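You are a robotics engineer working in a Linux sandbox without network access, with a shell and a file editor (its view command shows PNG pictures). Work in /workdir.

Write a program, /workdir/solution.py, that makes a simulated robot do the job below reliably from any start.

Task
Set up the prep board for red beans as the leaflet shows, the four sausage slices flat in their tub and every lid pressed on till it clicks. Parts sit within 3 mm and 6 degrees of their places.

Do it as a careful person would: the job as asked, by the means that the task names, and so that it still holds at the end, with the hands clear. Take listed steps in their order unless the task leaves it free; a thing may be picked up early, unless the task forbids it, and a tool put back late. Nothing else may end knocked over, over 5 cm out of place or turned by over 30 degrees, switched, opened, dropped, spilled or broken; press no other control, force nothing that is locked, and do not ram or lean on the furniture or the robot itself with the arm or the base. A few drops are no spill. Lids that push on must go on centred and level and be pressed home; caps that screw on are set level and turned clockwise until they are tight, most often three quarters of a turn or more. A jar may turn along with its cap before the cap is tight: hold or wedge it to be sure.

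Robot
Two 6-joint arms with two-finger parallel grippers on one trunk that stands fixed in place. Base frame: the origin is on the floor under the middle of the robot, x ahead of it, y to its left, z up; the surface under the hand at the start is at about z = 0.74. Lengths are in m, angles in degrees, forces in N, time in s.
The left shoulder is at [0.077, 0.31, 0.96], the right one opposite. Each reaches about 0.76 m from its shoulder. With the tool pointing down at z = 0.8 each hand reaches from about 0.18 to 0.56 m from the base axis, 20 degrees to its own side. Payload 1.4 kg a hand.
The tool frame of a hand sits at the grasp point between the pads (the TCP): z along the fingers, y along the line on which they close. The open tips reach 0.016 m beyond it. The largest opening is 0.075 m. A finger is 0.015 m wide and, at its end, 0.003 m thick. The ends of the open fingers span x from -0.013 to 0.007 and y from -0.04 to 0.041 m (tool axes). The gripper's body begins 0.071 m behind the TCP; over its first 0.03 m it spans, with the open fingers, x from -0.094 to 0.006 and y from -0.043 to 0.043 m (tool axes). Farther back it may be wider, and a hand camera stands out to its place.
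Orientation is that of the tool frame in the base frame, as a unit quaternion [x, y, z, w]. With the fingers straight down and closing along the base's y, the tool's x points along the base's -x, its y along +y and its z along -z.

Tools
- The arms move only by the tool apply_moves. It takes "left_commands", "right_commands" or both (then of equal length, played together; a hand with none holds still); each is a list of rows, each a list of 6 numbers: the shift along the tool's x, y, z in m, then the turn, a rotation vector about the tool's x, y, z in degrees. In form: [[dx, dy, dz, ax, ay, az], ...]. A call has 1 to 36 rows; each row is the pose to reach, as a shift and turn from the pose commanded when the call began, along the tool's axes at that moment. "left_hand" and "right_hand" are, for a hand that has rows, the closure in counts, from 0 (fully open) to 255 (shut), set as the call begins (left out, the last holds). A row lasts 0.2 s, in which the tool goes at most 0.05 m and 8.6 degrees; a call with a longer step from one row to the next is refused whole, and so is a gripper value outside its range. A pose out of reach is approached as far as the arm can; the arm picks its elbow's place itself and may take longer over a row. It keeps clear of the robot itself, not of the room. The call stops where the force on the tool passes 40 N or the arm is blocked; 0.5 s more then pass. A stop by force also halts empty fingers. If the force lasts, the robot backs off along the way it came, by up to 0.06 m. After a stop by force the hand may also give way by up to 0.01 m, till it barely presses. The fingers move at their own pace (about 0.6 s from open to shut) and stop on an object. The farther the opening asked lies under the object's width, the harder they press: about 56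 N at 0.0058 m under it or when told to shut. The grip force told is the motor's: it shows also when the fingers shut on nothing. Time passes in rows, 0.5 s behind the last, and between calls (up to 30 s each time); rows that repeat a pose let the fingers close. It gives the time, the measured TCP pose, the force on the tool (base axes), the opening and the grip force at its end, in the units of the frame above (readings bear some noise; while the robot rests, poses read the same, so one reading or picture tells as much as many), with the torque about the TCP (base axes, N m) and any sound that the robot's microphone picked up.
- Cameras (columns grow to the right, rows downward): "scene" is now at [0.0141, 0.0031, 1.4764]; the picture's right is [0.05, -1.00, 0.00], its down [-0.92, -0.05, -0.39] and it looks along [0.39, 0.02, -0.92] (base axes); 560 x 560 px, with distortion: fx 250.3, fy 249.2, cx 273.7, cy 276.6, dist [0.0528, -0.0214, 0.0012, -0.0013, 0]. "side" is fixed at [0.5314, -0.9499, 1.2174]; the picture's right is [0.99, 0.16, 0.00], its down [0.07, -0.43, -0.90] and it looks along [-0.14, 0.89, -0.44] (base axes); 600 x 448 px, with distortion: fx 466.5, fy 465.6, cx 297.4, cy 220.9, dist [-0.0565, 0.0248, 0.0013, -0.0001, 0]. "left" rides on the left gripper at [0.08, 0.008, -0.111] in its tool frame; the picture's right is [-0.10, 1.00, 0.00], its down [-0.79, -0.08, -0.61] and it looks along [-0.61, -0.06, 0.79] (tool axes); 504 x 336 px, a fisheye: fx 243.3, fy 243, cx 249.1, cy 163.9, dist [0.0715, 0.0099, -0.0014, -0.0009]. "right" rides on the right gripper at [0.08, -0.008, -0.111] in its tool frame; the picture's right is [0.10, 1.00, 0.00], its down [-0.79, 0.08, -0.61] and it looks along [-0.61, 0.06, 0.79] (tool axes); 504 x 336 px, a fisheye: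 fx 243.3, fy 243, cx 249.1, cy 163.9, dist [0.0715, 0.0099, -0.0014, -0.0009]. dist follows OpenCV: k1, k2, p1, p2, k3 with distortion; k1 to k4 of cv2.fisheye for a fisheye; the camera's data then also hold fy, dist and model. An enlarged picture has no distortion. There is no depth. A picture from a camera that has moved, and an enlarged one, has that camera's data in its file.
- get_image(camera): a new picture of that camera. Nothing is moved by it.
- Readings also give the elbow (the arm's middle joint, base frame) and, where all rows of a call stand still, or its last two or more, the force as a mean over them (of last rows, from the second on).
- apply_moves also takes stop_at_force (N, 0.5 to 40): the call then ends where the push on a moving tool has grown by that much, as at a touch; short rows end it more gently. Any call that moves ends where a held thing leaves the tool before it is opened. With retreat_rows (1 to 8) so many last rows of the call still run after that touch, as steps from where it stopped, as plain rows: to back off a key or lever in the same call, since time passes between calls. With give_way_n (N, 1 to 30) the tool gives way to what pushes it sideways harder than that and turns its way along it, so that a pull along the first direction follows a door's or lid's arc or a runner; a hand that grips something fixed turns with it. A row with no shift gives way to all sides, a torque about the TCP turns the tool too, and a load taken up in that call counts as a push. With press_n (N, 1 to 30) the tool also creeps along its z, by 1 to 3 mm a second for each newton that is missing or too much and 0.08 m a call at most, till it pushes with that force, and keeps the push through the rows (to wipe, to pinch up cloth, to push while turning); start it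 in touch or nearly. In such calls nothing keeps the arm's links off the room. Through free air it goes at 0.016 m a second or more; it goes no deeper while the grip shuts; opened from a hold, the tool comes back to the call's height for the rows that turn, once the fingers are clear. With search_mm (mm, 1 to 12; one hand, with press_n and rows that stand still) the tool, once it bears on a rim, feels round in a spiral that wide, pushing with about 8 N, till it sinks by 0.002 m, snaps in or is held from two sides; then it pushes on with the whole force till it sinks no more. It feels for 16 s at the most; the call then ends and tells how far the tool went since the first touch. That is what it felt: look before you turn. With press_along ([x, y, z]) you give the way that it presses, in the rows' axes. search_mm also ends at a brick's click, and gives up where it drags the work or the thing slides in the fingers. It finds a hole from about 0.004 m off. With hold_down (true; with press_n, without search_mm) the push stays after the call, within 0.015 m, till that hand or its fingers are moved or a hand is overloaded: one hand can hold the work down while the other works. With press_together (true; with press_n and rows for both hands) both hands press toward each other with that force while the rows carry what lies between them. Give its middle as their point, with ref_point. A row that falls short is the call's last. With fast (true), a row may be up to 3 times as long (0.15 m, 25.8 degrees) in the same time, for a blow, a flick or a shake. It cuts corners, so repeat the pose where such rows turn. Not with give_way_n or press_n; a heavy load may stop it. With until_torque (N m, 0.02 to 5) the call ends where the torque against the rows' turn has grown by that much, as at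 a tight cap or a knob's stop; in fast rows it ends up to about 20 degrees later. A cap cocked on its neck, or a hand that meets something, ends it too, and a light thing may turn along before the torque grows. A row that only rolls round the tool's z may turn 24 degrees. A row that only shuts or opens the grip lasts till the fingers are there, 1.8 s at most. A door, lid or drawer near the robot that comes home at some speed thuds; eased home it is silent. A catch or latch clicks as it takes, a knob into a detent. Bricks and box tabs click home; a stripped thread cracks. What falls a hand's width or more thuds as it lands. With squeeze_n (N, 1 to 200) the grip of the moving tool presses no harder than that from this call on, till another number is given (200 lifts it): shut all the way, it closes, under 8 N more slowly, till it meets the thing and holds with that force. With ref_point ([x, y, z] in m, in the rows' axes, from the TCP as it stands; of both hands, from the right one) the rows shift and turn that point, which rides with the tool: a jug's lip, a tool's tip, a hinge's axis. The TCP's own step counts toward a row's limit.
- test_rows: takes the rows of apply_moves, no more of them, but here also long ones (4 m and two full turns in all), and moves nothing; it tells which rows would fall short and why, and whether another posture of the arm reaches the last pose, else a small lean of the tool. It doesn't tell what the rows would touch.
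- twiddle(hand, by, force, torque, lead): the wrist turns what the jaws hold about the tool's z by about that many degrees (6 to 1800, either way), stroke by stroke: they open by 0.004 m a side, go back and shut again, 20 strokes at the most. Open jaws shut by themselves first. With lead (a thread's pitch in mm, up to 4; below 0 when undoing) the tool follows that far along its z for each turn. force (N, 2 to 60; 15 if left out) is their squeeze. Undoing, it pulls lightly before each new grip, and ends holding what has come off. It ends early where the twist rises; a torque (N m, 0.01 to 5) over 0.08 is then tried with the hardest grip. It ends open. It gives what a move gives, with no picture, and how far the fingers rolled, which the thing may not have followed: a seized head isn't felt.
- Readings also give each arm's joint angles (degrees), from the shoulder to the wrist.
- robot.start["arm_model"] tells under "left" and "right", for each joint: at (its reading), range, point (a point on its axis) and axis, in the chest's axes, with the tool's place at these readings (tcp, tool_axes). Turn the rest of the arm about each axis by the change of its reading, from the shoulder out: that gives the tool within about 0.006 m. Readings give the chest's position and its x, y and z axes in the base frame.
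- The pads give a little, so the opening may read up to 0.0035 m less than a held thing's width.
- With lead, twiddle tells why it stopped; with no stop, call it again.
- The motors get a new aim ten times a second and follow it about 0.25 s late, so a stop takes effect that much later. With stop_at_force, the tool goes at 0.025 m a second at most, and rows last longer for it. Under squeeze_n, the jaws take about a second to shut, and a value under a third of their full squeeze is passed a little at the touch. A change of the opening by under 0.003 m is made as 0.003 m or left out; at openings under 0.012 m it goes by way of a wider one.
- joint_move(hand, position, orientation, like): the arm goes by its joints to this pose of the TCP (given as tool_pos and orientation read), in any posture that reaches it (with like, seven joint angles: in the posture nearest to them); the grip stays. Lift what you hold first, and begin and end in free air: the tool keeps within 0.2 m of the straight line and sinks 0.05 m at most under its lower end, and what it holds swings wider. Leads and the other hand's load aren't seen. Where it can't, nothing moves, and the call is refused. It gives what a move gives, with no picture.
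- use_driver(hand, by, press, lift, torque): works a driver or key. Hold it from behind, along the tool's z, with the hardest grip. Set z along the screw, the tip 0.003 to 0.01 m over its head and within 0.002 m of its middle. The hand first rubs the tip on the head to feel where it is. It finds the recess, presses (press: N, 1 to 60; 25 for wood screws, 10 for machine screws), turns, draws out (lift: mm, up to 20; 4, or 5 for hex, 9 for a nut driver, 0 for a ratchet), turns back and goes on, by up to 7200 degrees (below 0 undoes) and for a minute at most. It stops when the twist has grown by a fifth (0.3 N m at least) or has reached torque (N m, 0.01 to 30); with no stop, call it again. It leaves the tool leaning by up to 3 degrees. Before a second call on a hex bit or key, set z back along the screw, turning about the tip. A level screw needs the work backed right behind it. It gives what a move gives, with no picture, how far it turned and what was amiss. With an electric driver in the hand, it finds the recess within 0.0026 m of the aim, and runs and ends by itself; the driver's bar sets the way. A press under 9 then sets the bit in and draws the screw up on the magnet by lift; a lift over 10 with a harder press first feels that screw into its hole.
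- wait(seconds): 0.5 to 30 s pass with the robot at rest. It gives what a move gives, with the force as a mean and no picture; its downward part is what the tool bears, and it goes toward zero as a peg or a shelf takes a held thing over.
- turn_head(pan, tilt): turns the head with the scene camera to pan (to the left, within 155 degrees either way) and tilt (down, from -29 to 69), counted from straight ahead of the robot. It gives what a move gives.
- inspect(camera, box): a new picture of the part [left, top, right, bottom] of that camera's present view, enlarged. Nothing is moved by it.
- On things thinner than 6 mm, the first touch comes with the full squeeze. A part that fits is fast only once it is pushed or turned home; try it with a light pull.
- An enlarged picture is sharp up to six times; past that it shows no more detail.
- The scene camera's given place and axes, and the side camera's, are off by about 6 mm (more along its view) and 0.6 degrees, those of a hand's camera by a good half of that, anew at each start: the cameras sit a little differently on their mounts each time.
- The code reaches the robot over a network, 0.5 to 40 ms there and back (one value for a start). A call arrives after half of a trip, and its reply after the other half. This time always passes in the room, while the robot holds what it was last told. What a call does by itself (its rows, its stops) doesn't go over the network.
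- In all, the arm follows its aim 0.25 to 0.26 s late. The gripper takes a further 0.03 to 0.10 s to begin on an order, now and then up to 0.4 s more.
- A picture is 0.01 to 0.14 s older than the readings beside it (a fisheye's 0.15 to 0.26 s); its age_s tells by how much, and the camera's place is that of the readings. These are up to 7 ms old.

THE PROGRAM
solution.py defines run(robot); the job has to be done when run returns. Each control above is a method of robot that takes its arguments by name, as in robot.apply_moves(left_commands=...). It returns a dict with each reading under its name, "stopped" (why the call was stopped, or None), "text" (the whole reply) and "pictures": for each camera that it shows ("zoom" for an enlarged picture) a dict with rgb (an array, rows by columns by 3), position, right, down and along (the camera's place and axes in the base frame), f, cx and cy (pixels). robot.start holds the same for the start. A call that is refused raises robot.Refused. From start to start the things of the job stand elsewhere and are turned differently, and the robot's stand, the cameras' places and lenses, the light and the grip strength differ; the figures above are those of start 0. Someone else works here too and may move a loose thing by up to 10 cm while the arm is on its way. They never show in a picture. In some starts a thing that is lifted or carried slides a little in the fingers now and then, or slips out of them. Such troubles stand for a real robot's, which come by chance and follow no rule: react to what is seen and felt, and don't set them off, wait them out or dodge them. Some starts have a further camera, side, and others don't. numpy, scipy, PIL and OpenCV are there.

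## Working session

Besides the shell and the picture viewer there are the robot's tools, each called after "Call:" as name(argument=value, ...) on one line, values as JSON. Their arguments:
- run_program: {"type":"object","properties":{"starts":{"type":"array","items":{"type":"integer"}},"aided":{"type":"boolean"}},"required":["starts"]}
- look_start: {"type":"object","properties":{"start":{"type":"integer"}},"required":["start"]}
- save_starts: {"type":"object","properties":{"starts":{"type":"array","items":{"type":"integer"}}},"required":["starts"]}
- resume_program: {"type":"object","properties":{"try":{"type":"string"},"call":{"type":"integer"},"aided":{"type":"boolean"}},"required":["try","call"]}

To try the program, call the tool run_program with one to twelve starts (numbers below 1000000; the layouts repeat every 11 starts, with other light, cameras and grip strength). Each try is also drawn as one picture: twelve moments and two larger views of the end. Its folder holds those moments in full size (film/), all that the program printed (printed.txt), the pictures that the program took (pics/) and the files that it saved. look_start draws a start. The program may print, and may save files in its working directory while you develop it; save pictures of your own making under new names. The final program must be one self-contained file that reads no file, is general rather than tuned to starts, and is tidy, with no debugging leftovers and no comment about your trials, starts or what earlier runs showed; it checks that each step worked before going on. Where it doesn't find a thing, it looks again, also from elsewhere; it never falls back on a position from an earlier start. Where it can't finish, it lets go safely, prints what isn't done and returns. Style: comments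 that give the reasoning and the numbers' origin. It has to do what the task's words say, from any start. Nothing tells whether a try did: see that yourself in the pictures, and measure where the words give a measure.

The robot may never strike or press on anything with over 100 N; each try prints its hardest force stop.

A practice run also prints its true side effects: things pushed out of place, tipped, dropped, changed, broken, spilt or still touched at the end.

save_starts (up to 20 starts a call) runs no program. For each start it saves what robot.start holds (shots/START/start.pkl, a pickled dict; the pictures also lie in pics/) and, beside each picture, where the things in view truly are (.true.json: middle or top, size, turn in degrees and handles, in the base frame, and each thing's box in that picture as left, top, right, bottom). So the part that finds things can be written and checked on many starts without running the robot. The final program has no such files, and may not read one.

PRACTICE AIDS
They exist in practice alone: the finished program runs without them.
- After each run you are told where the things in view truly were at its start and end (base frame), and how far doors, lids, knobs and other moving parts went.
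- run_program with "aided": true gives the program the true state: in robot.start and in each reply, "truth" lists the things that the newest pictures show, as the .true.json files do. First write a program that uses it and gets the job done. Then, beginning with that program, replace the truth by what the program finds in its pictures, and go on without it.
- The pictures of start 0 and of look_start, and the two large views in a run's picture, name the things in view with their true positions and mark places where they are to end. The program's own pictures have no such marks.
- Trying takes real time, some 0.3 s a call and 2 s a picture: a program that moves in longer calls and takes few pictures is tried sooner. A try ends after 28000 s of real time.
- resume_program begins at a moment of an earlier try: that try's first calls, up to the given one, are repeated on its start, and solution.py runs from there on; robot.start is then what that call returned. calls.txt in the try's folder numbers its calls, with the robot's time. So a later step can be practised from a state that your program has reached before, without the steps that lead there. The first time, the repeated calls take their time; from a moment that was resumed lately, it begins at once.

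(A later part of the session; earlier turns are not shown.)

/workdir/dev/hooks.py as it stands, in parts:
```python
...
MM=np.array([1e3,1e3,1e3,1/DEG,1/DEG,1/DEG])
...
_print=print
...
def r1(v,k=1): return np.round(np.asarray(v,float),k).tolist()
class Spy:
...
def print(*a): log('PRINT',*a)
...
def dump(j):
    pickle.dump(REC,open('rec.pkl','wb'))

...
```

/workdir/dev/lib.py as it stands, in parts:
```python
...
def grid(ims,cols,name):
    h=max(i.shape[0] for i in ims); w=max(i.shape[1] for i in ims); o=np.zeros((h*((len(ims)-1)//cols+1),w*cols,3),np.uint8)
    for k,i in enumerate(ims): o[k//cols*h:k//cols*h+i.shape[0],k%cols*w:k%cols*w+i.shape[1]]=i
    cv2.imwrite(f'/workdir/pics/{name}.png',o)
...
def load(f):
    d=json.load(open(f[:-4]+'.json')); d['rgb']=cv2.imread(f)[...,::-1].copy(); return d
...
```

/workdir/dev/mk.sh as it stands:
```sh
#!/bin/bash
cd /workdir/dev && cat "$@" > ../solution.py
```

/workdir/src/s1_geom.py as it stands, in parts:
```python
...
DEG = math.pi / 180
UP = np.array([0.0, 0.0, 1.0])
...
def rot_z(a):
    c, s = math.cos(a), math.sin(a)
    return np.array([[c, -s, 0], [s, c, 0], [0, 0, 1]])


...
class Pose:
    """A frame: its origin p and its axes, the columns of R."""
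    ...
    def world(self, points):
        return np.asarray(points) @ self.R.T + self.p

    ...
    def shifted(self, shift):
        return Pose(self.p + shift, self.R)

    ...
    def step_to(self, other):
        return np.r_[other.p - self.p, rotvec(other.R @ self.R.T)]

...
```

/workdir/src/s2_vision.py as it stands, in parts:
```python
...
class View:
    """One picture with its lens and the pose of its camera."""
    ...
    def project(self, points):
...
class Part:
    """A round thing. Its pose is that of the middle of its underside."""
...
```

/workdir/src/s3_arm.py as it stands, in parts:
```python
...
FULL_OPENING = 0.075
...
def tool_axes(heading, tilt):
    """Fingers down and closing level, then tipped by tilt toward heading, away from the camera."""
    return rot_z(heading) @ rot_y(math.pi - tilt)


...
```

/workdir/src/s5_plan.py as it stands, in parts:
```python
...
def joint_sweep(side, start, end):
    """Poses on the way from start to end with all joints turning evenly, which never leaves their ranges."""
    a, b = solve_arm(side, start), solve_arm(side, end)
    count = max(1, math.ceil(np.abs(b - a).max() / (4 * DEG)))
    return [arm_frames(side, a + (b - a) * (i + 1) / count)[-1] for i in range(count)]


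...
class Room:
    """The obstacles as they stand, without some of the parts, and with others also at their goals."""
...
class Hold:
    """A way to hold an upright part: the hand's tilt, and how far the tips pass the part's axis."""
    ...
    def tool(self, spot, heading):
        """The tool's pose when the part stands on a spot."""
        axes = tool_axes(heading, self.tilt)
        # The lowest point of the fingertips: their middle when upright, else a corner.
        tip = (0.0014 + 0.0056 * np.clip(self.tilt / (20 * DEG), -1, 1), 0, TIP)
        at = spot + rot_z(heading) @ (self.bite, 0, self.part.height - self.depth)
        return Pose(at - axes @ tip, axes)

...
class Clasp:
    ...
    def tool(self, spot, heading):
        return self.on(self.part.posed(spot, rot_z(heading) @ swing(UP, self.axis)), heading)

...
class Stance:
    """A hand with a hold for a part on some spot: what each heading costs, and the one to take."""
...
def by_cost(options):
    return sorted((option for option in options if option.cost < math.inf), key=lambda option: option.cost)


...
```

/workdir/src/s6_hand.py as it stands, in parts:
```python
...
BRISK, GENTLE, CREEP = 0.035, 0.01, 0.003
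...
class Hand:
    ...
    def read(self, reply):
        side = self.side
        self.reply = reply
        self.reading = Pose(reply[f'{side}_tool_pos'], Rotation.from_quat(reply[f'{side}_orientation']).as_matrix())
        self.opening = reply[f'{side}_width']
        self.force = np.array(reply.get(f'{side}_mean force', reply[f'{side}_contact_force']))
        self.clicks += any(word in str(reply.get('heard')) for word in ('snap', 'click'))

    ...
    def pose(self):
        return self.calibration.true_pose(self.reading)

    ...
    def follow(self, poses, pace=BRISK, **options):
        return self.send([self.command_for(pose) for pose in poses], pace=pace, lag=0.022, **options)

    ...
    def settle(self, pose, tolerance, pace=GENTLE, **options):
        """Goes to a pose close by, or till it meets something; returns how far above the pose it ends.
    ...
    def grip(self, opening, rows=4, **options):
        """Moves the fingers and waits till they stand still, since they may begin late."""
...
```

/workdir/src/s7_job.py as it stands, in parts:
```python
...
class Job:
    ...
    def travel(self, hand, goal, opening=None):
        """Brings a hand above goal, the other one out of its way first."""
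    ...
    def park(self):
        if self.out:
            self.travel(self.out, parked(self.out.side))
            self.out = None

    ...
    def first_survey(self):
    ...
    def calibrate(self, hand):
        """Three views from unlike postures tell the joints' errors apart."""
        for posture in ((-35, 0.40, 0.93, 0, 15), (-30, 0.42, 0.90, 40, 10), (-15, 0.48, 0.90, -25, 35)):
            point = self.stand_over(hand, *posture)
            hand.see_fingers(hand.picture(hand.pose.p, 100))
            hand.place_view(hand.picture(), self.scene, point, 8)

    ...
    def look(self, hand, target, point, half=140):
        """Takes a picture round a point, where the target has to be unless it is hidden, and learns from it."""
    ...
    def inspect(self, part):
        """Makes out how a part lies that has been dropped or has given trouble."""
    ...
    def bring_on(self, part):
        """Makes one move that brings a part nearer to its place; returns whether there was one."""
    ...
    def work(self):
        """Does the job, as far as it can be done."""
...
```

```bash
cd /workdir/dev; cat > g2.py <<'E'
import re,sys
def show(run,k):
    L=open(f'/workdir/runs/{run}/log.txt').read().split('\n')
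    idx=[i for i,l in enumerate(L) if 'FILL_IN' in l]
    i=idx[k]; print('==',run,k)
    for l in L[i:i+24]:
        if 'TAKE' in l or 'SURVEY' in l: break
        if 'route' in l or ' view ' in l or 'target' in l: continue
        print(re.sub(r' +',' ',re.sub(r"\{[^}]*\}|op=None|t=[\d.]+ |nearest old.*",'',l))[:190])
for run,k in (('038_start64',2),('040_start77',1),('040_start75',0),('040_start75',2),('040_start73',1),('040_start71',1),('037_start55',1)): show(run,k)
E
python g2.py
```

```text
== 038_start64 2
[241] FILL_IN sausage slice Hold right tilt 10 bite 1 rel -4 at [ 0.5472 -0.2668 0.808 ] r=0.488 cost 0.4
[242] TRUE new place thick sausage slice [0.358, -0.003, 0.834] tilt 0 
[242] r send n=5 z=0.8479 err=[0.1, -0.2, -3.5, 0.0, -0.0, 0.0] F=[0.7, 0.9, -0.4] w=0.0359 g=4.5 
[243] r send n=11 z=0.8497 err=[-0.9, 0.4, -1.7, 0.0, 0.2, 0.6] F=[-0.4, -0.2, -0.2] w=0.0359 g=4.0 
[244] held sausage slice 0.87 change [-0.6, -0.3, -0.1, -0.0, 0.1, 0.0] lean 0.1 foot [ 0.5472 -0.2656 0.8302] | est-true [-0.7, 0.2, 0.2] tilt 0
[245] r send n=1 z=0.8378 err=[-0.7, 0.6, -0.4, 0.1, -0.2, 0.3] F=[0.8, 0.2, 0.3] w=0.0359 g=4.2 
[246] held sausage slice 0.96 change [-0.4, 0.2, -0.0, 0.0, -0.0, -0.0] lean 0.0 foot [ 0.5472 -0.2657 0.8191] | est-true [0.5, 0.4, 0.1] tilt 0
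[247] r send n=1 z=0.8322 err=[-0.2, 0.6, 0.1, -0.0, -0.1, 0.4] F=[-1.0, 0.2, 0.4] w=0.0359 g=4.6 
[248] r send n=1 z=0.8295 err=[-0.6, 0.7, 0.0, -0.0, -0.1, 0.4] F=[0.6, -0.2, 0.3] w=0.0359 g=4.6 
[249] r send n=0 op=0.0466 z=0.8298 err=[0.4, 0.7, 0.3, 0.1, -0.2, 0.0] F=[-2.4, -0.3, 0.0] w=0.0469 g=0.1 
== 040_start77 1
[167] FILL_IN sausage slice Hold left tilt 29 bite 1 rel -10 at [0.5538 0.0101 0.808 ] r=0.573 cost 1.1
[168] TRUE new place thick sausage slice [0.328, -0.214, 0.838] tilt 0 
[168] l send n=5 z=0.8517 err=[0.3, -0.8, -1.1, -0.2, -0.0, -0.0] F=[-1.3, 2.7, -0.8] w=0.0356 g=4.7 
[169] l send n=10 z=0.8491 err=[-0.8, 1.8, -3.6, 0.2, 0.3, 0.3] F=[2.7, -1.4, -0.3] w=0.0356 g=3.9 
[170] held sausage slice 0.84 change [-0.9, -0.3, -0.2, -0.1, 0.2, 0.0] lean 0.6 foot [0.5533 0.0117 0.8276] | est-true [0.5, -0.2, -0.4] tilt 1
[171] l send n=1 z=0.8382 err=[-0.2, 1.4, -1.0, 0.4, 0.2, 0.2] F=[1.2, -0.6, -0.1] w=0.0356 g=4.3 
[172] held sausage slice 0.82 change [-0.8, 0.4, 0.4, -0.2, -0.5, 0.1] lean 0.4 foot [0.5541 0.0115 0.8186] | est-true [1.2, -0.4, 0.6] tilt 0
[173] l send n=1 z=0.8335 err=[2.2, -0.4, 0.4, 0.2, -0.1, 0.2] F=[-2.6, 1.5, -0.2] w=0.0356 g=4.4 
[174] l send n=1 z=0.8307 err=[-0.7, 0.1, -2.4, 0.4, 0.3, 0.2] F=[2.2, -1.4, -0.3] w=0.0356 g=4.4 
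[175] l send n=1 z=0.8316 err=[0.2, 0.2, -1.5, 0.4, 0.2, 0.2] F=[-0.4, 0.6, -0.8] w=0.0356 g=4.5 
[176] l send n=1 z=0.8290 err=[-0.4, 0.7, -1.0, 0.5, 0.4, 0.1] F=[2.0, -1.1, -0.0] w=0.0356 g=4.6 
[177] l send n=1 z=0.8308 err=[0.7, -0.8, 0.8, 0.3, -0.0, 0.2] F=[-2.1, 1.1, -0.8] w=0.0356 g=4.6 
[178] l send n=1 z=0.8309 err=[0.7, -0.8, 0.9, 0.3, -0.0, 0.2] F=[-1.3, 0.9, -0.3] w=0.0356 g=4.7 
[179] l send n=1 z=0.8306 err=[0.7, -0.8, 0.6, 0.3, -0.0, 0.2] F=[-1.3, 0.6, -0.1] w=0.0356 g=4.6 
[180] l send n=1 z=0.8278 err=[-1.3, 0.1, -2.2, 0.5, 0.4, 0.1] F=[1.2, -0.6, -0.6] w=0.0356 g=4.8 
[181] TRUE new place thick sausage slice [0.549, 0.01, 0.771] tilt 0 
[181] l send n=0 op=0.0466 z=0.8273 err=[-1.3, 0.5, -2.7, 0.4, 0.2, 0.2] F=[2.2, -1.2, 0.1] w=0.0468 g=0.0 
== 040_start75 0
[243] FILL_IN sausage slice Hold right tilt 55 bite 2 rel 5 at [ 0.5531 -0.2571 0.808 ] r=0.495 cost 3.3
[244] TRUE new place thick sausage slice [0.748, -0.426, 0.831] tilt 1 
[244] r send n=5 z=0.8490 err=[-0.2, 0.5, -4.9, 0.1, 0.5, 0.1] F=[0.5, -0.8, -0.4] w=0.0356 g=4.6 
[245] TRUE new place thick sausage slice [0.595, -0.286, 0.835] tilt 1 
[246] TRUE new place thick sausage slice [0.548, -0.259, 0.836] tilt 1 
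[246] r send n=8 z=0.8510 err=[-0.2, -0.1, -2.9, -0.3, 0.6, 0.3] F=[1.6, 0.1, -0.8] w=0.0356 g=4.4 
[247] held sausage slice 0.8 change [-0.2, -1.4, 1.8, 0.0, 0.9, -0.0] lean 1.0 foot [ 0.5535 -0.2594 0.8293] | est-true [0.1, -0.8, -0.7] tilt 1
[248] r send n=1 z=0.8411 err=[-0.2, 0.9, -0.5, -0.5, 0.3, 0.1] F=[-0.1, -0.3, 0.6] w=0.0356 g=4.2 
[249] held sausage slice 0.78 change [-0.4, 0.1, 0.6, 0.1, 0.7, -0.1] lean 1.1 foot [ 0.5541 -0.2569 0.819 ] | est-true [1.7, -0.2, -1.0] tilt 0
[250] r send n=1 z=0.8348 err=[-0.4, 0.4, -0.7, -0.2, 0.4, 0.1] F=[0.3, -0.4, 0.4] w=0.0356 g=4.2 
[251] r send n=1 z=0.8271 err=[-0.2, 0.8, -0.1, -0.1, 0.3, 0.2] F=[-0.1, 0.1, 0.7] w=0.0356 g=4.8 
[252] TRUE new place thick sausage slice [0.545, -0.255, 0.758] tilt 0 
[252] r send n=0 op=0.0466 z=0.8270 err=[0.0, 1.0, -0.2, -0.2, 0.2, 0.1] F=[0.1, 0.1, 0.8] w=0.0466 g=0.0 
== 040_start75 2
[285] FILL_IN sausage slice Hold right tilt 10 bite 1 rel -5 at [ 0.5532 -0.2573 0.808 ] r=0.495 cost 0.4
[286] TRUE new place thick sausage slice [0.332, -0.344, 0.837] tilt 0 
[286] r send n=5 z=0.8527 err=[-1.4, -0.1, -0.7, 0.0, 0.0, -0.1] F=[-0.4, -0.2, -1.4] w=0.0354 g=5.6 
[287] TRUE new place thick sausage slice [0.551, -0.261, 0.838] tilt 0 
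[288] r send n=8 z=0.8534 err=[1.4, -0.7, 0.1, 0.1, -0.1, 0.3] F=[-3.0, -0.5, -0.3] w=0.0354 g=5.4 
[289] held sausage slice 0.76 change [-1.3, -0.2, 1.1, -0.0, 0.1, 0.0] lean 0.6 foot [ 0.5569 -0.2597 0.8319] | est-true [0.1, 0.9, -0.1] tilt 0
[290] r send n=1 z=0.8394 err=[-1.2, -1.3, -1.8, 0.1, 0.2, 0.1] F=[1.8, 0.2, -0.4] w=0.0354 g=5.7 
[291] held sausage slice 0.92 change [-0.8, 0.2, 0.6, 0.0, -0.3, -0.0] lean 0.1 foot [ 0.5527 -0.2584 0.8152] | est-true [1.0, 0.3, -1.8] tilt 1
[292] r send n=1 z=0.8368 err=[0.2, -1.5, 1.1, 0.0, -0.2, 0.1] F=[-0.9, -0.2, 0.2] w=0.0354 g=5.3 
[293] r send n=1 z=0.8363 err=[-0.1, -0.3, 0.6, 0.0, -0.1, 0.2] F=[-0.1, -0.4, 0.4] w=0.0354 g=5.9 
[294] r send n=1 z=0.8296 err=[-1.2, -0.1, 0.2, 0.0, 0.2, 0.2] F=[-1.8, -0.4, -0.2] w=0.0354 g=5.4 
[295] r send n=1 z=0.8296 err=[-1.2, -0.1, 0.2, 0.0, 0.2, 0.2] F=[-1.7, -0.0, 0.2] w=0.0354 g=5.9 
[296] r send n=1 z=0.8294 err=[2.1, -0.3, -0.0, 0.0, -0.2, 0.1] F=[-2.8, -0.4, -0.5] w=0.0354 g=6.1 
[297] r send n=1 z=0.8292 err=[1.6, -0.4, -0.2, 0.0, -0.2, 0.1] F=[0.8, 0.1, -0.1] w=0.0354 g=6.0 
[298] r send n=1 z=0.8270 err=[-1.0, -0.1, -2.4, 0.1, 0.4, 0.2] F=[2.4, 0.3, -0.3] w=0.0354 g=6.0 
[299] r send n=0 op=0.0466 z=0.8265 err=[-1.5, -0.4, -2.9, 0.1, 0.3, 0.2] F=[2.9, 0.1, -0.1] w=0.0464 g=0.1 
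== 040_start73 1
[157] FILL_IN sausage slice Hold right tilt 0 bite 0 rel -28 at [ 0.3178 -0.0136 0.808 ] r=0.385 cost 0.3
[158] TRUE new place thick sausage slice [0.292, -0.277, 0.835] tilt 0 
[158] r send n=5 z=0.8500 err=[0.4, 0.1, -2.2, 0.0, -0.0, -0.0] F=[-0.5, -0.3, 0.2] w=0.0367 g=2.1 
[159] r send n=10 z=0.8517 err=[1.7, 1.1, -0.6, 0.1, -0.2, 0.4] F=[-1.0, -0.8, 0.1] w=0.0367 g=2.4 
[160] held sausage slice 0.96 change [-0.0, -0.3, -0.0, -0.0, -0.2, -0.0] lean 0.6 foot [ 0.3203 -0.0141 0.8309] | est-true [1.0, -0.5, -1.1] tilt 0
[161] r send n=1 z=0.8394 err=[1.3, -0.2, 0.3, -0.0, -0.1, 0.2] F=[-0.5, -0.9, 0.2] w=0.0367 g=2.2 
[162] held sausage slice 0.92 change [-0.6, 0.3, 0.6, -0.0, 0.1, -0.0] lean 0.1 foot [ 0.3193 -0.0137 0.8183] | est-true [1.3, -0.1, -1.7] tilt 0
[163] r send n=1 z=0.8343 err=[1.9, -0.9, 0.5, -0.0, 0.1, 0.2] F=[0.2, -0.2, 0.4] w=0.0367 g=3.1 
[164] r send n=1 z=0.8333 err=[0.6, 0.1, -0.5, -0.0, 0.1, 0.2] F=[0.3, 0.0, 0.5] w=0.0367 g=2.2 
[165] r send n=1 z=0.8285 err=[0.7, 0.2, -0.0, -0.0, 0.1, 0.1] F=[0.0, -0.1, 0.2] w=0.0367 g=2.5 
[166] TRUE new place thick sausage slice [0.321, -0.014, 0.771] tilt 0 
[166] r send n=0 op=0.0466 z=0.8275 err=[-0.1, -0.2, -1.0, -0.0, 0.1, -0.0] F=[-0.6, -0.6, 0.1] w=0.0466 g=0.2 
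== 040_start71 1
[184] FILL_IN sausage slice Hold left tilt 24 bite 1 rel 11 at [0.5166 0.1237 0.808 ] r=0.489 cost 0.8
[185] TRUE new place thick sausage slice [0.308, -0.196, 0.832] tilt 0 
[185] l send n=5 z=0.8487 err=[0.3, 1.9, -4.6, -0.3, -0.1, 0.0] F=[-0.4, 0.2, -1.8] w=0.0367 g=1.6 
[186] TRUE new place thick sausage slice [0.519, 0.129, 0.829] tilt 1 
[186] l send n=13 z=0.8454 err=[-2.4, 0.7, -8.0, -0.2, 0.5, -0.1] F=[0.4, -0.0, -0.4] w=0.0367 g=1.7 
[187] held sausage slice 0.87 change [0.5, -0.2, 0.6, -0.0, 0.1, 0.0] lean 0.8 foot [0.5117 0.1252 0.8231] | est-true [0.2, 0.3, 0.1] tilt 1
[188] l send n=1 z=0.8377 err=[-2.0, 1.9, -3.4, -0.5, 0.4, -0.1] F=[-0.2, 0.0, 0.6] w=0.0367 g=1.9 
[189] l send n=1 z=0.8394 err=[0.2, 0.4, -1.5, -0.6, 0.1, -0.1] F=[-1.7, 0.7, -0.2] w=0.0367 g=1.7 
[190] held sausage slice 0.95 change [-0.3, 0.2, -0.1, -0.0, 0.0, 0.0] lean 0.5 foot [0.5164 0.1234 0.8184] | est-true [0.4, 0.0, 0.4] tilt 0
[191] l send n=1 z=0.8333 err=[0.2, 0.2, -1.6, -0.3, 0.4, -0.1] F=[-0.3, 0.4, 0.7] w=0.0367 g=1.8 
[192] l send n=1 z=0.8284 err=[-0.4, 0.3, -1.6, -0.3, 0.4, -0.1] F=[-0.5, 0.2, 0.5] w=0.0367 g=1.8 
[193] l send n=1 z=0.8286 err=[-0.3, 0.3, -1.4, -0.3, 0.4, -0.1] F=[-1.6, 0.3, 0.0] w=0.0367 g=2.0 
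[194] l send n=1 z=0.8307 err=[2.0, -1.0, 0.9, -0.5, 0.2, -0.1] F=[-1.9, 1.0, -0.2] w=0.0367 g=1.6 
[195] l send n=1 z=0.8306 err=[1.7, -0.6, 0.8, -0.5, 0.2, -0.1] F=[0.6, 0.0, 0.2] w=0.0367 g=1.9 
[196] l send n=1 z=0.8299 err=[0.9, -0.2, 0.0, -0.5, 0.4, -0.1] F=[0.7, -0.0, 0.1] w=0.0367 g=1.3 
[197] TRUE new place thick sausage slice [0.524, 0.124, 0.771] tilt 0 
[197] l send n=0 op=0.0466 z=0.8299 err=[1.0, 0.3, 0.0, -0.4, 0.3, 0.1] F=[1.0, -0.4, 0.3] w=0.0468 g=0.0 
== 037_start55 1
[286] FILL_IN sausage slice Hold right tilt 42 bite 2 rel 17 at [0.5461 0.0138 0.808 ] r=0.579 cost 2.0
[287] TRUE new place thick sausage slice [0.655, -0.03, 0.836] tilt 0 
[287] r send n=5 z=0.8508 err=[0.2, 0.3, -2.4, 0.1, -0.2, 0.0] F=[-1.2, -0.2, -1.2] w=0.0365 g=3.1 
[288] TRUE new place thick sausage slice [0.554, 0.008, 0.834] tilt 1 
[288] r send n=4 z=0.8482 err=[-1.4, -1.7, -5.4, -0.4, 0.4, -0.4] F=[1.8, 1.4, -0.5] w=0.0365 g=3.1 
[289] held sausage slice 0.9 change [-2.1, 0.1, -1.5, -0.0, 0.0, 0.0] lean 0.7 foot [0.545 0.0129 0.8285] | est-true [0.2, -0.3, 0.5] tilt 1
[290] r send n=1 z=0.8374 err=[-0.9, -1.2, -0.5, -0.2, -0.0, -0.2] F=[-0.2, 0.4, 0.7] w=0.0365 g=3.2 
[291] held sausage slice 0.81 change [-0.2, 0.1, -0.3, -0.1, -0.3, 0.1] lean 0.2 foot [0.5446 0.0126 0.8197] | est-true [0.7, 0.8, 0.7] tilt 0
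[292] r send n=1 z=0.8316 err=[-0.8, -0.4, 0.1, -0.2, 0.0, -0.1] F=[0.3, -0.3, 0.4] w=0.0365 g=3.8 
[293] r send n=1 z=0.8304 err=[-0.7, -0.5, -1.2, -0.3, 0.1, -0.1] F=[-2.3, -1.2, 0.2] w=0.0365 g=3.5 
[294] r send n=1 z=0.8305 err=[0.7, 0.0, -0.9, -0.1, -0.0, -0.2] F=[-2.2, -1.0, 0.2] w=0.0365 g=3.7 
[295] r send n=1 z=0.8287 err=[0.7, 0.4, -0.3, -0.3, 0.1, -0.1] F=[-2.1, -1.0, 0.2] w=0.0365 g=3.9 
[296] TRUE new place thick sausage slice [0.556, 0.008, 0.771] tilt 0 
[296] r send n=0 op=0.0466 z=0.8299 err=[1.8, 1.4, 1.0, -0.1, -0.1, -0.1] F=[-2.0, -1.1, 0.3] w=0.0464 g=0.1 
```

```bash
cd /workdir/dev; cat x0.py; echo ------; cat x14.py | head -50; cp -r ../src ../src_bak7
```

```text
import pickle
np.set_printoptions(precision=4,suppress=True,linewidth=200)
MM=np.array([1e3,1e3,1e3,1/DEG,1/DEG,1/DEG])
def save(view,things,others,name,scale=1.5):
    im=cv2.resize((view.rgb*(0.6+0.4*view.usable[...,None])).astype(np.uint8),None,fx=scale,fy=scale,interpolation=cv2.INTER_CUBIC)[...,::-1].copy()
    tr=Trace(view,things,others); f,c,v=tr.measure(2.0)
    for u,ff,cc,vv in zip(tr.pixels,f,c,v):
        if vv: cv2.circle(im,tuple((((u+.5)*scale-.5)*8).astype(int)),8,(255,255,0) if cc>.2 and abs(ff)<1.2 else (255,0,255),-1,shift=3)
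    cv2.imwrite(name+'.jpg',im)
def go(h,pose,**k): return h.follow(sweep(h.side,h.pose,pose),**k)
def look(h,sc,point,half=140,name=None):
    v=h.picture(point if half else None,half); e=h.pose@h.mount
    f=h.place_view(v,sc,point)
    print('look',name,None if f is None else (round(f.overall,2),f.points_on_edge),np.round(e.step_to(v.pose)*MM,1))
    if name: save(v,[t for t in sc.things if t.kind!='leaflet' and t is not h.held],sc.things,name)
    return v,f
def setup(robot,sides=SIDES):
    H={s:Hand(robot,s) for s in SIDES}; sc=Scene()
    for s,h in H.items(): go(h,parked(s))
    robot.turn_head(pan=0,tilt=58); robot.wait(seconds=.5)
    full=View(robot.get_image(camera='scene')['pictures']['scene']); Z=[]
    for y in (.41,0,-.41):
        u=full.project(np.array([[x,y+dy,z] for x,z in((.22,.74),(.83,.8)) for dy in(-.27,.27)]))
        Z.append(robot.inspect(camera='scene',box=[int(b) for b in np.r_[u.min(0),u.max(0)]])['pictures']['zoom'])
    v=stitch(Z); tab=table_tone(v); sc.board=find_board(v,tab); sc.leaflet=find_leaflet(v,tab); sc.wall=find_wall(full); sc.search(v)
    print('found',len(sc.parts),'wall',sc.wall)
    for s in sides:
        h=H[s]; m=SIDES[s]
        for k,(az,r,z,hd,tl) in enumerate(((-35,.40,.93,0,15),(-30,.42,.90,40,10),(-15,.48,.90,-25,35))):
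            p=arm_base(s)*(1,1,0)+rot_z(az*m*DEG)@(r,0,z)
            go(h,Pose(p,tool_axes((az+hd)*m*DEG,tl*DEG)),rest=2)
            print(h.see_fingers(h.picture(h.pose.p,100)),np.round(camera_mount(s).step_to(h.mount)*MM,1))
            look(h,sc,p*(1,1,0)+UP*TABLE_Z,0,f'cal_{s}{k}')
        if s!=list(sides)[-1]: go(h,parked(s))
    return H,sc
def rep(h,tag,target=None):
    r=h.reply
    print(tag,'p',h.pose.p,'cmd-err',np.round(h.command.step_to(h.reading)*MM,1),'F',h.force,'w',h.opening,'g',r[h.side+'_grip_force'],'stop',r['stopped'],[l for l in r['text'].split('\n') if ':' not in l or 'sound' in l or 'heard' in l])
------
# stress: the record of the command is spoilt after letting go and after closing
RNG=np.random.default_rng(3)
def spoil(h):
    if RNG.random()<.4:
        st=np.r_[RNG.normal(0,.005,3)*(1,1,.3),unit(RNG.normal(size=3))*RNG.uniform(2,5)*DEG]; h.command=h.command.nudged(st); log('DROP record spoilt',r1(st*MM))
wrapm(Job,'let_go',lambda j,r,st:spoil(st.hand))
wrapm(Hand,'close_on',lambda h,r,*a:spoil(h))
```

```bash
cd /workdir/dev; cat > x15.py <<'E'
# finger profile pictures, and how deep the shut fingers go into the empty red tub
def run(robot):
    j=JOB[0]=Job(Spy(robot)); sc=j.scene; robot=j.robot
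    j.first_survey()
    for h in j.hands[::-1]: j.calibrate(h)
    tub=sc.tubs[-1]
    while tub not in sc.placed: j.bring_on(tub)
    j.park()
    h=j.hands[1]; j.out=h
    # profile, seen by the head
    h.follow(joint_sweep(h.side,h.pose,Pose((.36,-.05,1.12),tool_axes(30*DEG,60*DEG)@rot_z(90*DEG))),rest=5,opening=0.0)
    pics=[]
    for k,roll in enumerate((90,0)):
        h.follow([Pose((.36,-.05,1.12),tool_axes(30*DEG,60*DEG)@rot_z(roll*DEG))],rest=6)
        v=View(robot.get_image(camera='scene')['pictures']['scene'],j.eye); u=v.project(h.pose.world((-.02,0,-.02)))
        z=robot.inspect(camera='scene',box=[int(b) for b in np.r_[u-45,u+45]])['pictures']['zoom']
        pics.append((z,(j.eye.p,j.eye.R),(h.pose.p,h.pose.R)))
    pickle.dump(pics,open('prof.pkl','wb'))
    j.park()
    room=Room(sc,[tub])
    for tilt in (18,24,29):
        probe=Part('slice','meat',Pose(tub.top-.012*UP))
        st=by_cost(Stance(h,Hold(probe,tilt*DEG,0,0),probe.pose.p,room,-.0376) for h in j.hands)[0]; h=st.hand
        j.travel(h,st.tool(probe.pose.p).shifted(UP*.03),FULL_OPENING)
        j.look(h,tub,tub.top)
        h.grip(0,squeeze_n=40)
        for bite in (0,.003,.006):
            on=st.tool(tub.top-.012*UP).shifted(rot_z(st.heading)@(bite,0,0))
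            h.settle(on.shifted(UP*.005),.001)
            h.settle(on.shifted(-UP*.02),.001,CREEP)
            for d in np.arange(.024,.052,.003):
                h.follow([on.shifted(-UP*d)],CREEP,rest=3)
                s=on.step_to(h.pose)*MM
                _print(tilt,bite,round(d*1e3),'along',r1(rot_z(-st.heading)@s[:3]),'F',r1(rot_z(-st.heading)@h.force))
                if h.force[2]>5 or s[2]>-d*1e3+6: break
            h.follow([on.shifted(UP*.005)],GENTLE)
    j.park()
E
./mk.sh ../src/s*.py hooks.py x15.py
```

```text
(no output)
```

Call:
run_program(starts=[68], aided=true)

```text
start 68: the program crashed; ended at 68 s after 34 calls; force stops 0; side effects: none; picture: runs/047_start68/film.png
truly, at the start (base frame, m): prep board middle [0.431, -0.012, 0.751], turned -176.0 degrees; celery tub middle [0.343, 0.364, 0.77], turned 56.0 degrees; pepper tub middle [0.366, 0.14, 0.77], turned -16.0 degrees; onion tub middle [0.707, 0.389, 0.77], turned -75.0 degrees; sausage tub middle [0.49, 0.407, 0.77], turned -149.0 degrees; cajun seasoning jar middle [0.476, 0.198, 0.768], turned -157.0 degrees; black pepper jar middle [0.76, 0.238, 0.768], turned -154.0 degrees; bouillon jar middle [0.668, 0.069, 0.768], turned -45.0 degrees; thyme jar middle [0.639, 0.278, 0.768], turned -116.0 degrees; thick sausage slice middle [0.516, -0.517, 0.746], turned 40.0 degrees; thick sausage slice middle [0.664, -0.119, 0.746], turned 72.0 degrees; thick sausage slice middle [0.617, -0.29, 0.746], turned 154.0 degrees; thick sausage slice middle [0.304, -0.309, 0.746], turned 83.0 degrees; tub lid middle [0.563, -0.445, 0.747], turned 89.0 degrees; tub lid middle [0.735, -0.446, 0.747], turned -49.0 degrees; tub lid middle [0.393, -0.471, 0.747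], turned 68.0 degrees
truly, at the end (base frame, m): prep board middle [0.431, -0.012, 0.751], turned -176.0 degrees; celery tub middle [0.343, 0.364, 0.77], turned 56.0 degrees; pepper tub middle [0.366, 0.14, 0.77], turned -16.0 degrees; onion tub middle [0.707, 0.389, 0.77], turned -75.0 degrees; sausage tub middle [0.446, 0.453, 0.77], turned -148.0 degrees; cajun seasoning jar middle [0.476, 0.198, 0.768], turned -157.0 degrees; black pepper jar middle [0.76, 0.238, 0.768], turned -154.0 degrees; bouillon jar middle [0.668, 0.069, 0.768], turned -45.0 degrees; thyme jar middle [0.639, 0.278, 0.768], turned -116.0 degrees; thick sausage slice middle [0.516, -0.517, 0.746], turned 40.0 degrees; thick sausage slice middle [0.664, -0.119, 0.746], turned 72.0 degrees; thick sausage slice middle [0.617, -0.29, 0.746], turned 154.0 degrees; thick sausage slice middle [0.304, -0.309, 0.746], turned 83.0 degrees; tub lid middle [0.563, -0.445, 0.747], turned 89.0 degrees; tub lid middle [0.735, -0.446, 0.747], turned -49.0 degrees; tub lid middle [0.393, -0.471, 0.747], turned 68.0 degrees
Traceback (most recent call last):
  File "solution.py", line 2815, in run
    while tub not in sc.placed: j.bring_on(tub)
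                                ~~~~~~~~~~^^^^^
  File "solution.py", line 2568, in bring_on
    self.carry(move)
    ~~~~~~~~~~^^^^^^
  File "solution.py", line 2511, in carry
    self.take(move.pick)
    ~~~~~~~~~^^^^^^^^^^^
  File "solution.py", line 2721, in g
    r=f(self,*a,**k)
  File "solution.py", line 2375, in take
    self.look(hand, part, part.middle, half)
    ~~~~~~~~~^^^^^^^^^^^^^^^^^^^^^^^^^^^^^^^
  File "solution.py", line 2303, in look
    raise Trouble(f'the {target} is not where it was')
<run_path>.Trouble: the red tub is not where it was
```

```bash
cd /workdir/dev; python - <<'E'
s=open('x15.py').read()
s=s.replace("""    j.first_survey()
    for h in j.hands[::-1]: j.calibrate(h)
    tub=sc.tubs[-1]
    while tub not in sc.placed: j.bring_on(tub)
""","""    tub=sc.tubs[-1]
    j.pending=lambda:[] if tub in sc.placed else [tub]
    j.work()
""")
open('x15.py','w').write(s)
E
./mk.sh ../src/s*.py hooks.py x15.py
```

```text
(no output)
```

Call:
run_program(starts=[68], aided=true)

```text
start 68: the program ran to its end; ended at 434 s after 224 calls; force stops 0; side effects: none; picture: runs/048_start68/film.png
truly, at the start (base frame, m): prep board middle [0.431, -0.012, 0.751], turned -176.0 degrees; celery tub middle [0.343, 0.364, 0.77], turned 56.0 degrees; pepper tub middle [0.366, 0.14, 0.77], turned -16.0 degrees; onion tub middle [0.707, 0.389, 0.77], turned -75.0 degrees; sausage tub middle [0.49, 0.407, 0.77], turned -149.0 degrees; cajun seasoning jar middle [0.476, 0.198, 0.768], turned -157.0 degrees; black pepper jar middle [0.76, 0.238, 0.768], turned -154.0 degrees; bouillon jar middle [0.668, 0.069, 0.768], turned -45.0 degrees; thyme jar middle [0.639, 0.278, 0.768], turned -116.0 degrees; thick sausage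 slice middle [0.516, -0.517, 0.746], turned 40.0 degrees; thick sausage slice middle [0.664, -0.119, 0.746], turned 72.0 degrees; thick sausage slice middle [0.617, -0.29, 0.746], turned 154.0 degrees; thick sausage slice middle [0.304, -0.309, 0.746], turned 83.0 degrees; tub lid middle [0.563, -0.445, 0.747], turned 89.0 degrees; tub lid middle [0.735, -0.446, 0.747], turned -49.0 degrees; tub lid middle [0.393, -0.471, 0.747], turned 68.0 degrees
truly, at the end (base frame, m): prep board middle [0.431, -0.012, 0.751], turned -176.0 degrees; celery tub middle [0.343, 0.364, 0.77], turned 56.0 degrees; pepper tub middle [0.366, 0.14, 0.77], turned -16.0 degrees; onion tub middle [0.707, 0.389, 0.77], turned -75.0 degrees; sausage tub middle [0.315, -0.063, 0.778], turned 139.0 degrees; cajun seasoning jar middle [0.476, 0.198, 0.768], turned -157.0 degrees; black pepper jar middle [0.76, 0.238, 0.768], turned -154.0 degrees; bouillon jar middle [0.668, 0.069, 0.768], turned -45.0 degrees; thyme jar middle [0.639, 0.278, 0.768], turned -116.0 degrees; thick sausage slice middle [0.516, -0.517, 0.746], turned 40.0 degrees; thick sausage slice middle [0.664, -0.119, 0.746], turned 72.0 degrees; thick sausage slice middle [0.617, -0.29, 0.746], turned 154.0 degrees; thick sausage slice middle [0.304, -0.309, 0.746], turned 83.0 degrees; tub lid middle [0.563, -0.445, 0.747], turned 89.0 degrees; tub lid middle [0.699, -0.442, 0.747], turned -50.0 degrees; tub lid middle [0.393, -0.471, 0.747], turned 68.0 degrees
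, 0.5]
24 0 27 along [-0.1, -0.0, -27.0] F [-0.2, -0.4, 0.6]
24 0 30 along [-0.1, 0.0, -29.4] F [0.0, -0.1, 0.5]
24 0 33 along [0.7, 0.1, -33.0] F [0.0, 0.0, 0.7]
24 0 36 along [0.5, -0.7, -35.6] F [-0.2, 0.1, 0.5]
24 0 39 along [0.7, -0.5, -38.9] F [0.0, 0.0, 0.7]
24 0 42 along [0.5, -0.4, -41.9] F [-0.1, 0.3, 3.8]
24 0 45 along [0.4, -0.5, -42.5] F [-2.3, 0.3, 10.5]
24 0.003 24 along [-0.3, -0.2, -23.0] F [-0.0, -0.1, 0.6]
24 0.003 27 along [-1.1, -0.4, -27.1] F [-1.6, -0.0, 0.7]
24 0.003 30 along [-0.7, -0.2, -29.5] F [0.0, 0.0, 0.6]
24 0.003 33 along [-0.6, -0.8, -32.6] F [-0.4, -0.1, 1.1]
24 0.003 36 along [-0.6, -0.9, -35.3] F [-0.8, -0.3, 0.4]
24 0.003 39 along [-0.2, -0.9, -38.8] F [0.1, 0.1, 1.0]
24 0.003 42 along [-1.0, -0.6, -41.3] F [-2.9, -0.3, 2.6]
24 0.003 45 along [-1.5, -1.0, -42.0] F [-4.5, -0.2, 9.8]
24 0.006 24 along [0.2, -0.1, -23.5] F [-0.9, -0.1, 0.4]
24 0.006 27 along [0.7, 0.3, -25.5] F [-0.1, -0.6, 1.0]
24 0.006 30 along [1.3, 0.1, -29.0] F [-0.3, 0.2, 0.6]
24 0.006 33 along [0.9, 0.0, -32.9] F [-1.2, -0.5, 0.4]
24 0.006 36 along [1.0, 0.4, -34.7] F [-0.2, -0.0, 0.8]
24 0.006 39 along [0.5, -0.2, -37.7] F [-0.1, 0.1, 0.5]
24 0.006 42 along [0.8, -0.1, -39.4] F [-3.3, 0.2, 5.6]
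29 0 24 along [-0.3, -0.0, -23.7] F [-0.1, -0.0, 0.6]
29 0 27 along [-0.3, -0.2, -27.3] F [-0.1, -0.1, 0.4]
29 0 30 along [-0.1, -0.2, -29.5] F [-0.4, -0.1, 0.2]
29 0 33 along [0.6, 0.2, -32.7] F [-0.5, -0.2, 1.0]
29 0 36 along [0.8, 0.0, -36.3] F [-0.3, -0.1, 1.1]
29 0 39 along [0.3, 0.0, -39.3] F [-1.3, -0.3, 0.4]
29 0 42 along [1.1, 0.0, -41.2] F [0.3, -0.0, 1.1]
29 0 45 along [2.7, 0.1, -42.1] F [-2.0, -0.0, 5.2]
29 0.003 24 along [-0.7, -0.6, -24.5] F [-0.9, -0.1, 0.5]
29 0.003 27 along [-0.6, -0.2, -27.0] F [-0.1, 0.2, 0.8]
29 0.003 30 along [-0.9, -0.4, -30.3] F [-1.4, -0.2, 0.5]
29 0.003 33 along [0.2, -0.5, -32.9] F [-0.1, -0.1, 0.9]
29 0.003 36 along [-0.5, -0.0, -35.6] F [0.0, -0.1, 0.6]
29 0.003 39 along [-0.1, -0.6, -39.1] F [-0.5, 0.2, 0.9]
29 0.003 42 along [-0.5, -0.2, -41.4] F [-0.0, 0.0, 0.9]
29 0.003 45 along [0.0, -0.3, -42.2] F [-1.9, -0.5, 8.3]
29 0.006 24 along [-0.1, 0.0, -23.9] F [0.5, 0.5, 0.7]
29 0.006 27 along [-0.1, -0.7, -27.0] F [-0.0, 0.1, 0.9]
29 0.006 30 along [-0.6, -0.7, -29.8] F [-0.2, -0.1, 0.7]
29 0.006 33 along [-0.4, -0.3, -32.5] F [-0.1, 0.0, 0.9]
29 0.006 36 along [-0.3, -0.8, -35.9] F [-0.4, 0.0, 1.2]
29 0.006 39 along [0.0, -0.9, -38.4] F [-0.7, 0.1, 1.1]
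29 0.006 42 along [-0.5, -0.8, -40.4] F [-3.4, -0.2, 6.4]
```

```bash
cd /workdir/dev; head -26 ../runs/048_start68/printed.txt; cat > g3.py <<'E'
from lib import *
P=pickle.load(open('/workdir/runs/048_start68/prof.pkl','rb')); ims=[]
for z,eye,tool in P:
    v=View(z); w=View(z,None)
    im=np.ascontiguousarray(z['rgb'][...,::-1]); im=cv2.resize(im,(700,700),interpolation=cv2.INTER_CUBIC); ims.append(im)
grid(ims,2,'c1')
E
python g3.py
```

```text
18 0 24 along [-0.4, -0.0, -23.0] F [-0.1, -0.2, 1.0]
18 0 27 along [0.3, -0.1, -26.2] F [-0.1, 0.1, 0.6]
18 0 30 along [-0.2, 0.4, -29.3] F [0.2, 0.2, 0.8]
18 0 33 along [0.2, 0.2, -32.4] F [-0.1, 0.1, 0.7]
18 0 36 along [-0.5, 0.5, -35.8] F [-0.3, 0.0, 1.0]
18 0 39 along [-0.1, 0.0, -38.4] F [-0.5, 0.0, 0.7]
18 0 42 along [-0.1, -0.0, -40.4] F [-2.0, 0.3, 4.8]
18 0 45 along [-0.4, -0.2, -40.9] F [-2.6, -0.1, 9.9]
18 0.003 24 along [-0.1, 0.4, -22.9] F [0.1, -0.1, 0.7]
18 0.003 27 along [0.2, 0.2, -25.9] F [-0.3, -0.1, 0.7]
18 0.003 30 along [0.1, 0.4, -29.9] F [-0.4, 0.2, 0.6]
18 0.003 33 along [-0.0, -0.0, -31.5] F [-0.5, -0.1, 0.8]
18 0.003 36 along [0.1, 0.2, -36.0] F [-1.2, -0.3, 0.5]
18 0.003 39 along [1.0, 0.6, -38.6] F [-0.4, -0.2, 2.9]
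18 0.003 42 along [0.9, 0.4, -39.1] F [-0.8, 0.3, 7.6]
18 0.006 24 along [0.4, -0.5, -22.4] F [-0.2, 0.1, 0.8]
18 0.006 27 along [0.3, -0.4, -26.0] F [-1.0, 0.0, 0.8]
18 0.006 30 along [-0.1, -0.6, -29.4] F [-0.9, 0.4, 0.7]
18 0.006 33 along [0.3, -0.5, -32.4] F [-0.2, 0.1, 0.8]
18 0.006 36 along [0.2, -0.2, -35.9] F [0.2, 0.1, 0.8]
18 0.006 39 along [0.5, 0.1, -37.9] F [-0.4, 0.2, 3.8]
18 0.006 42 along [0.2, -0.3, -38.6] F [-1.4, 0.0, 10.8]
24 0 24 along [0.2, -0.4, -23.7] F [-0.2, 0.2, 0.5]
24 0 27 along [-0.1, -0.0, -27.0] F [-0.2, -0.4, 0.6]
24 0 30 along [-0.1, 0.0, -29.4] F [0.0, -0.1, 0.5]
24 0 33 along [0.7, 0.1, -33.0] F [0.0, 0.0, 0.7]
```

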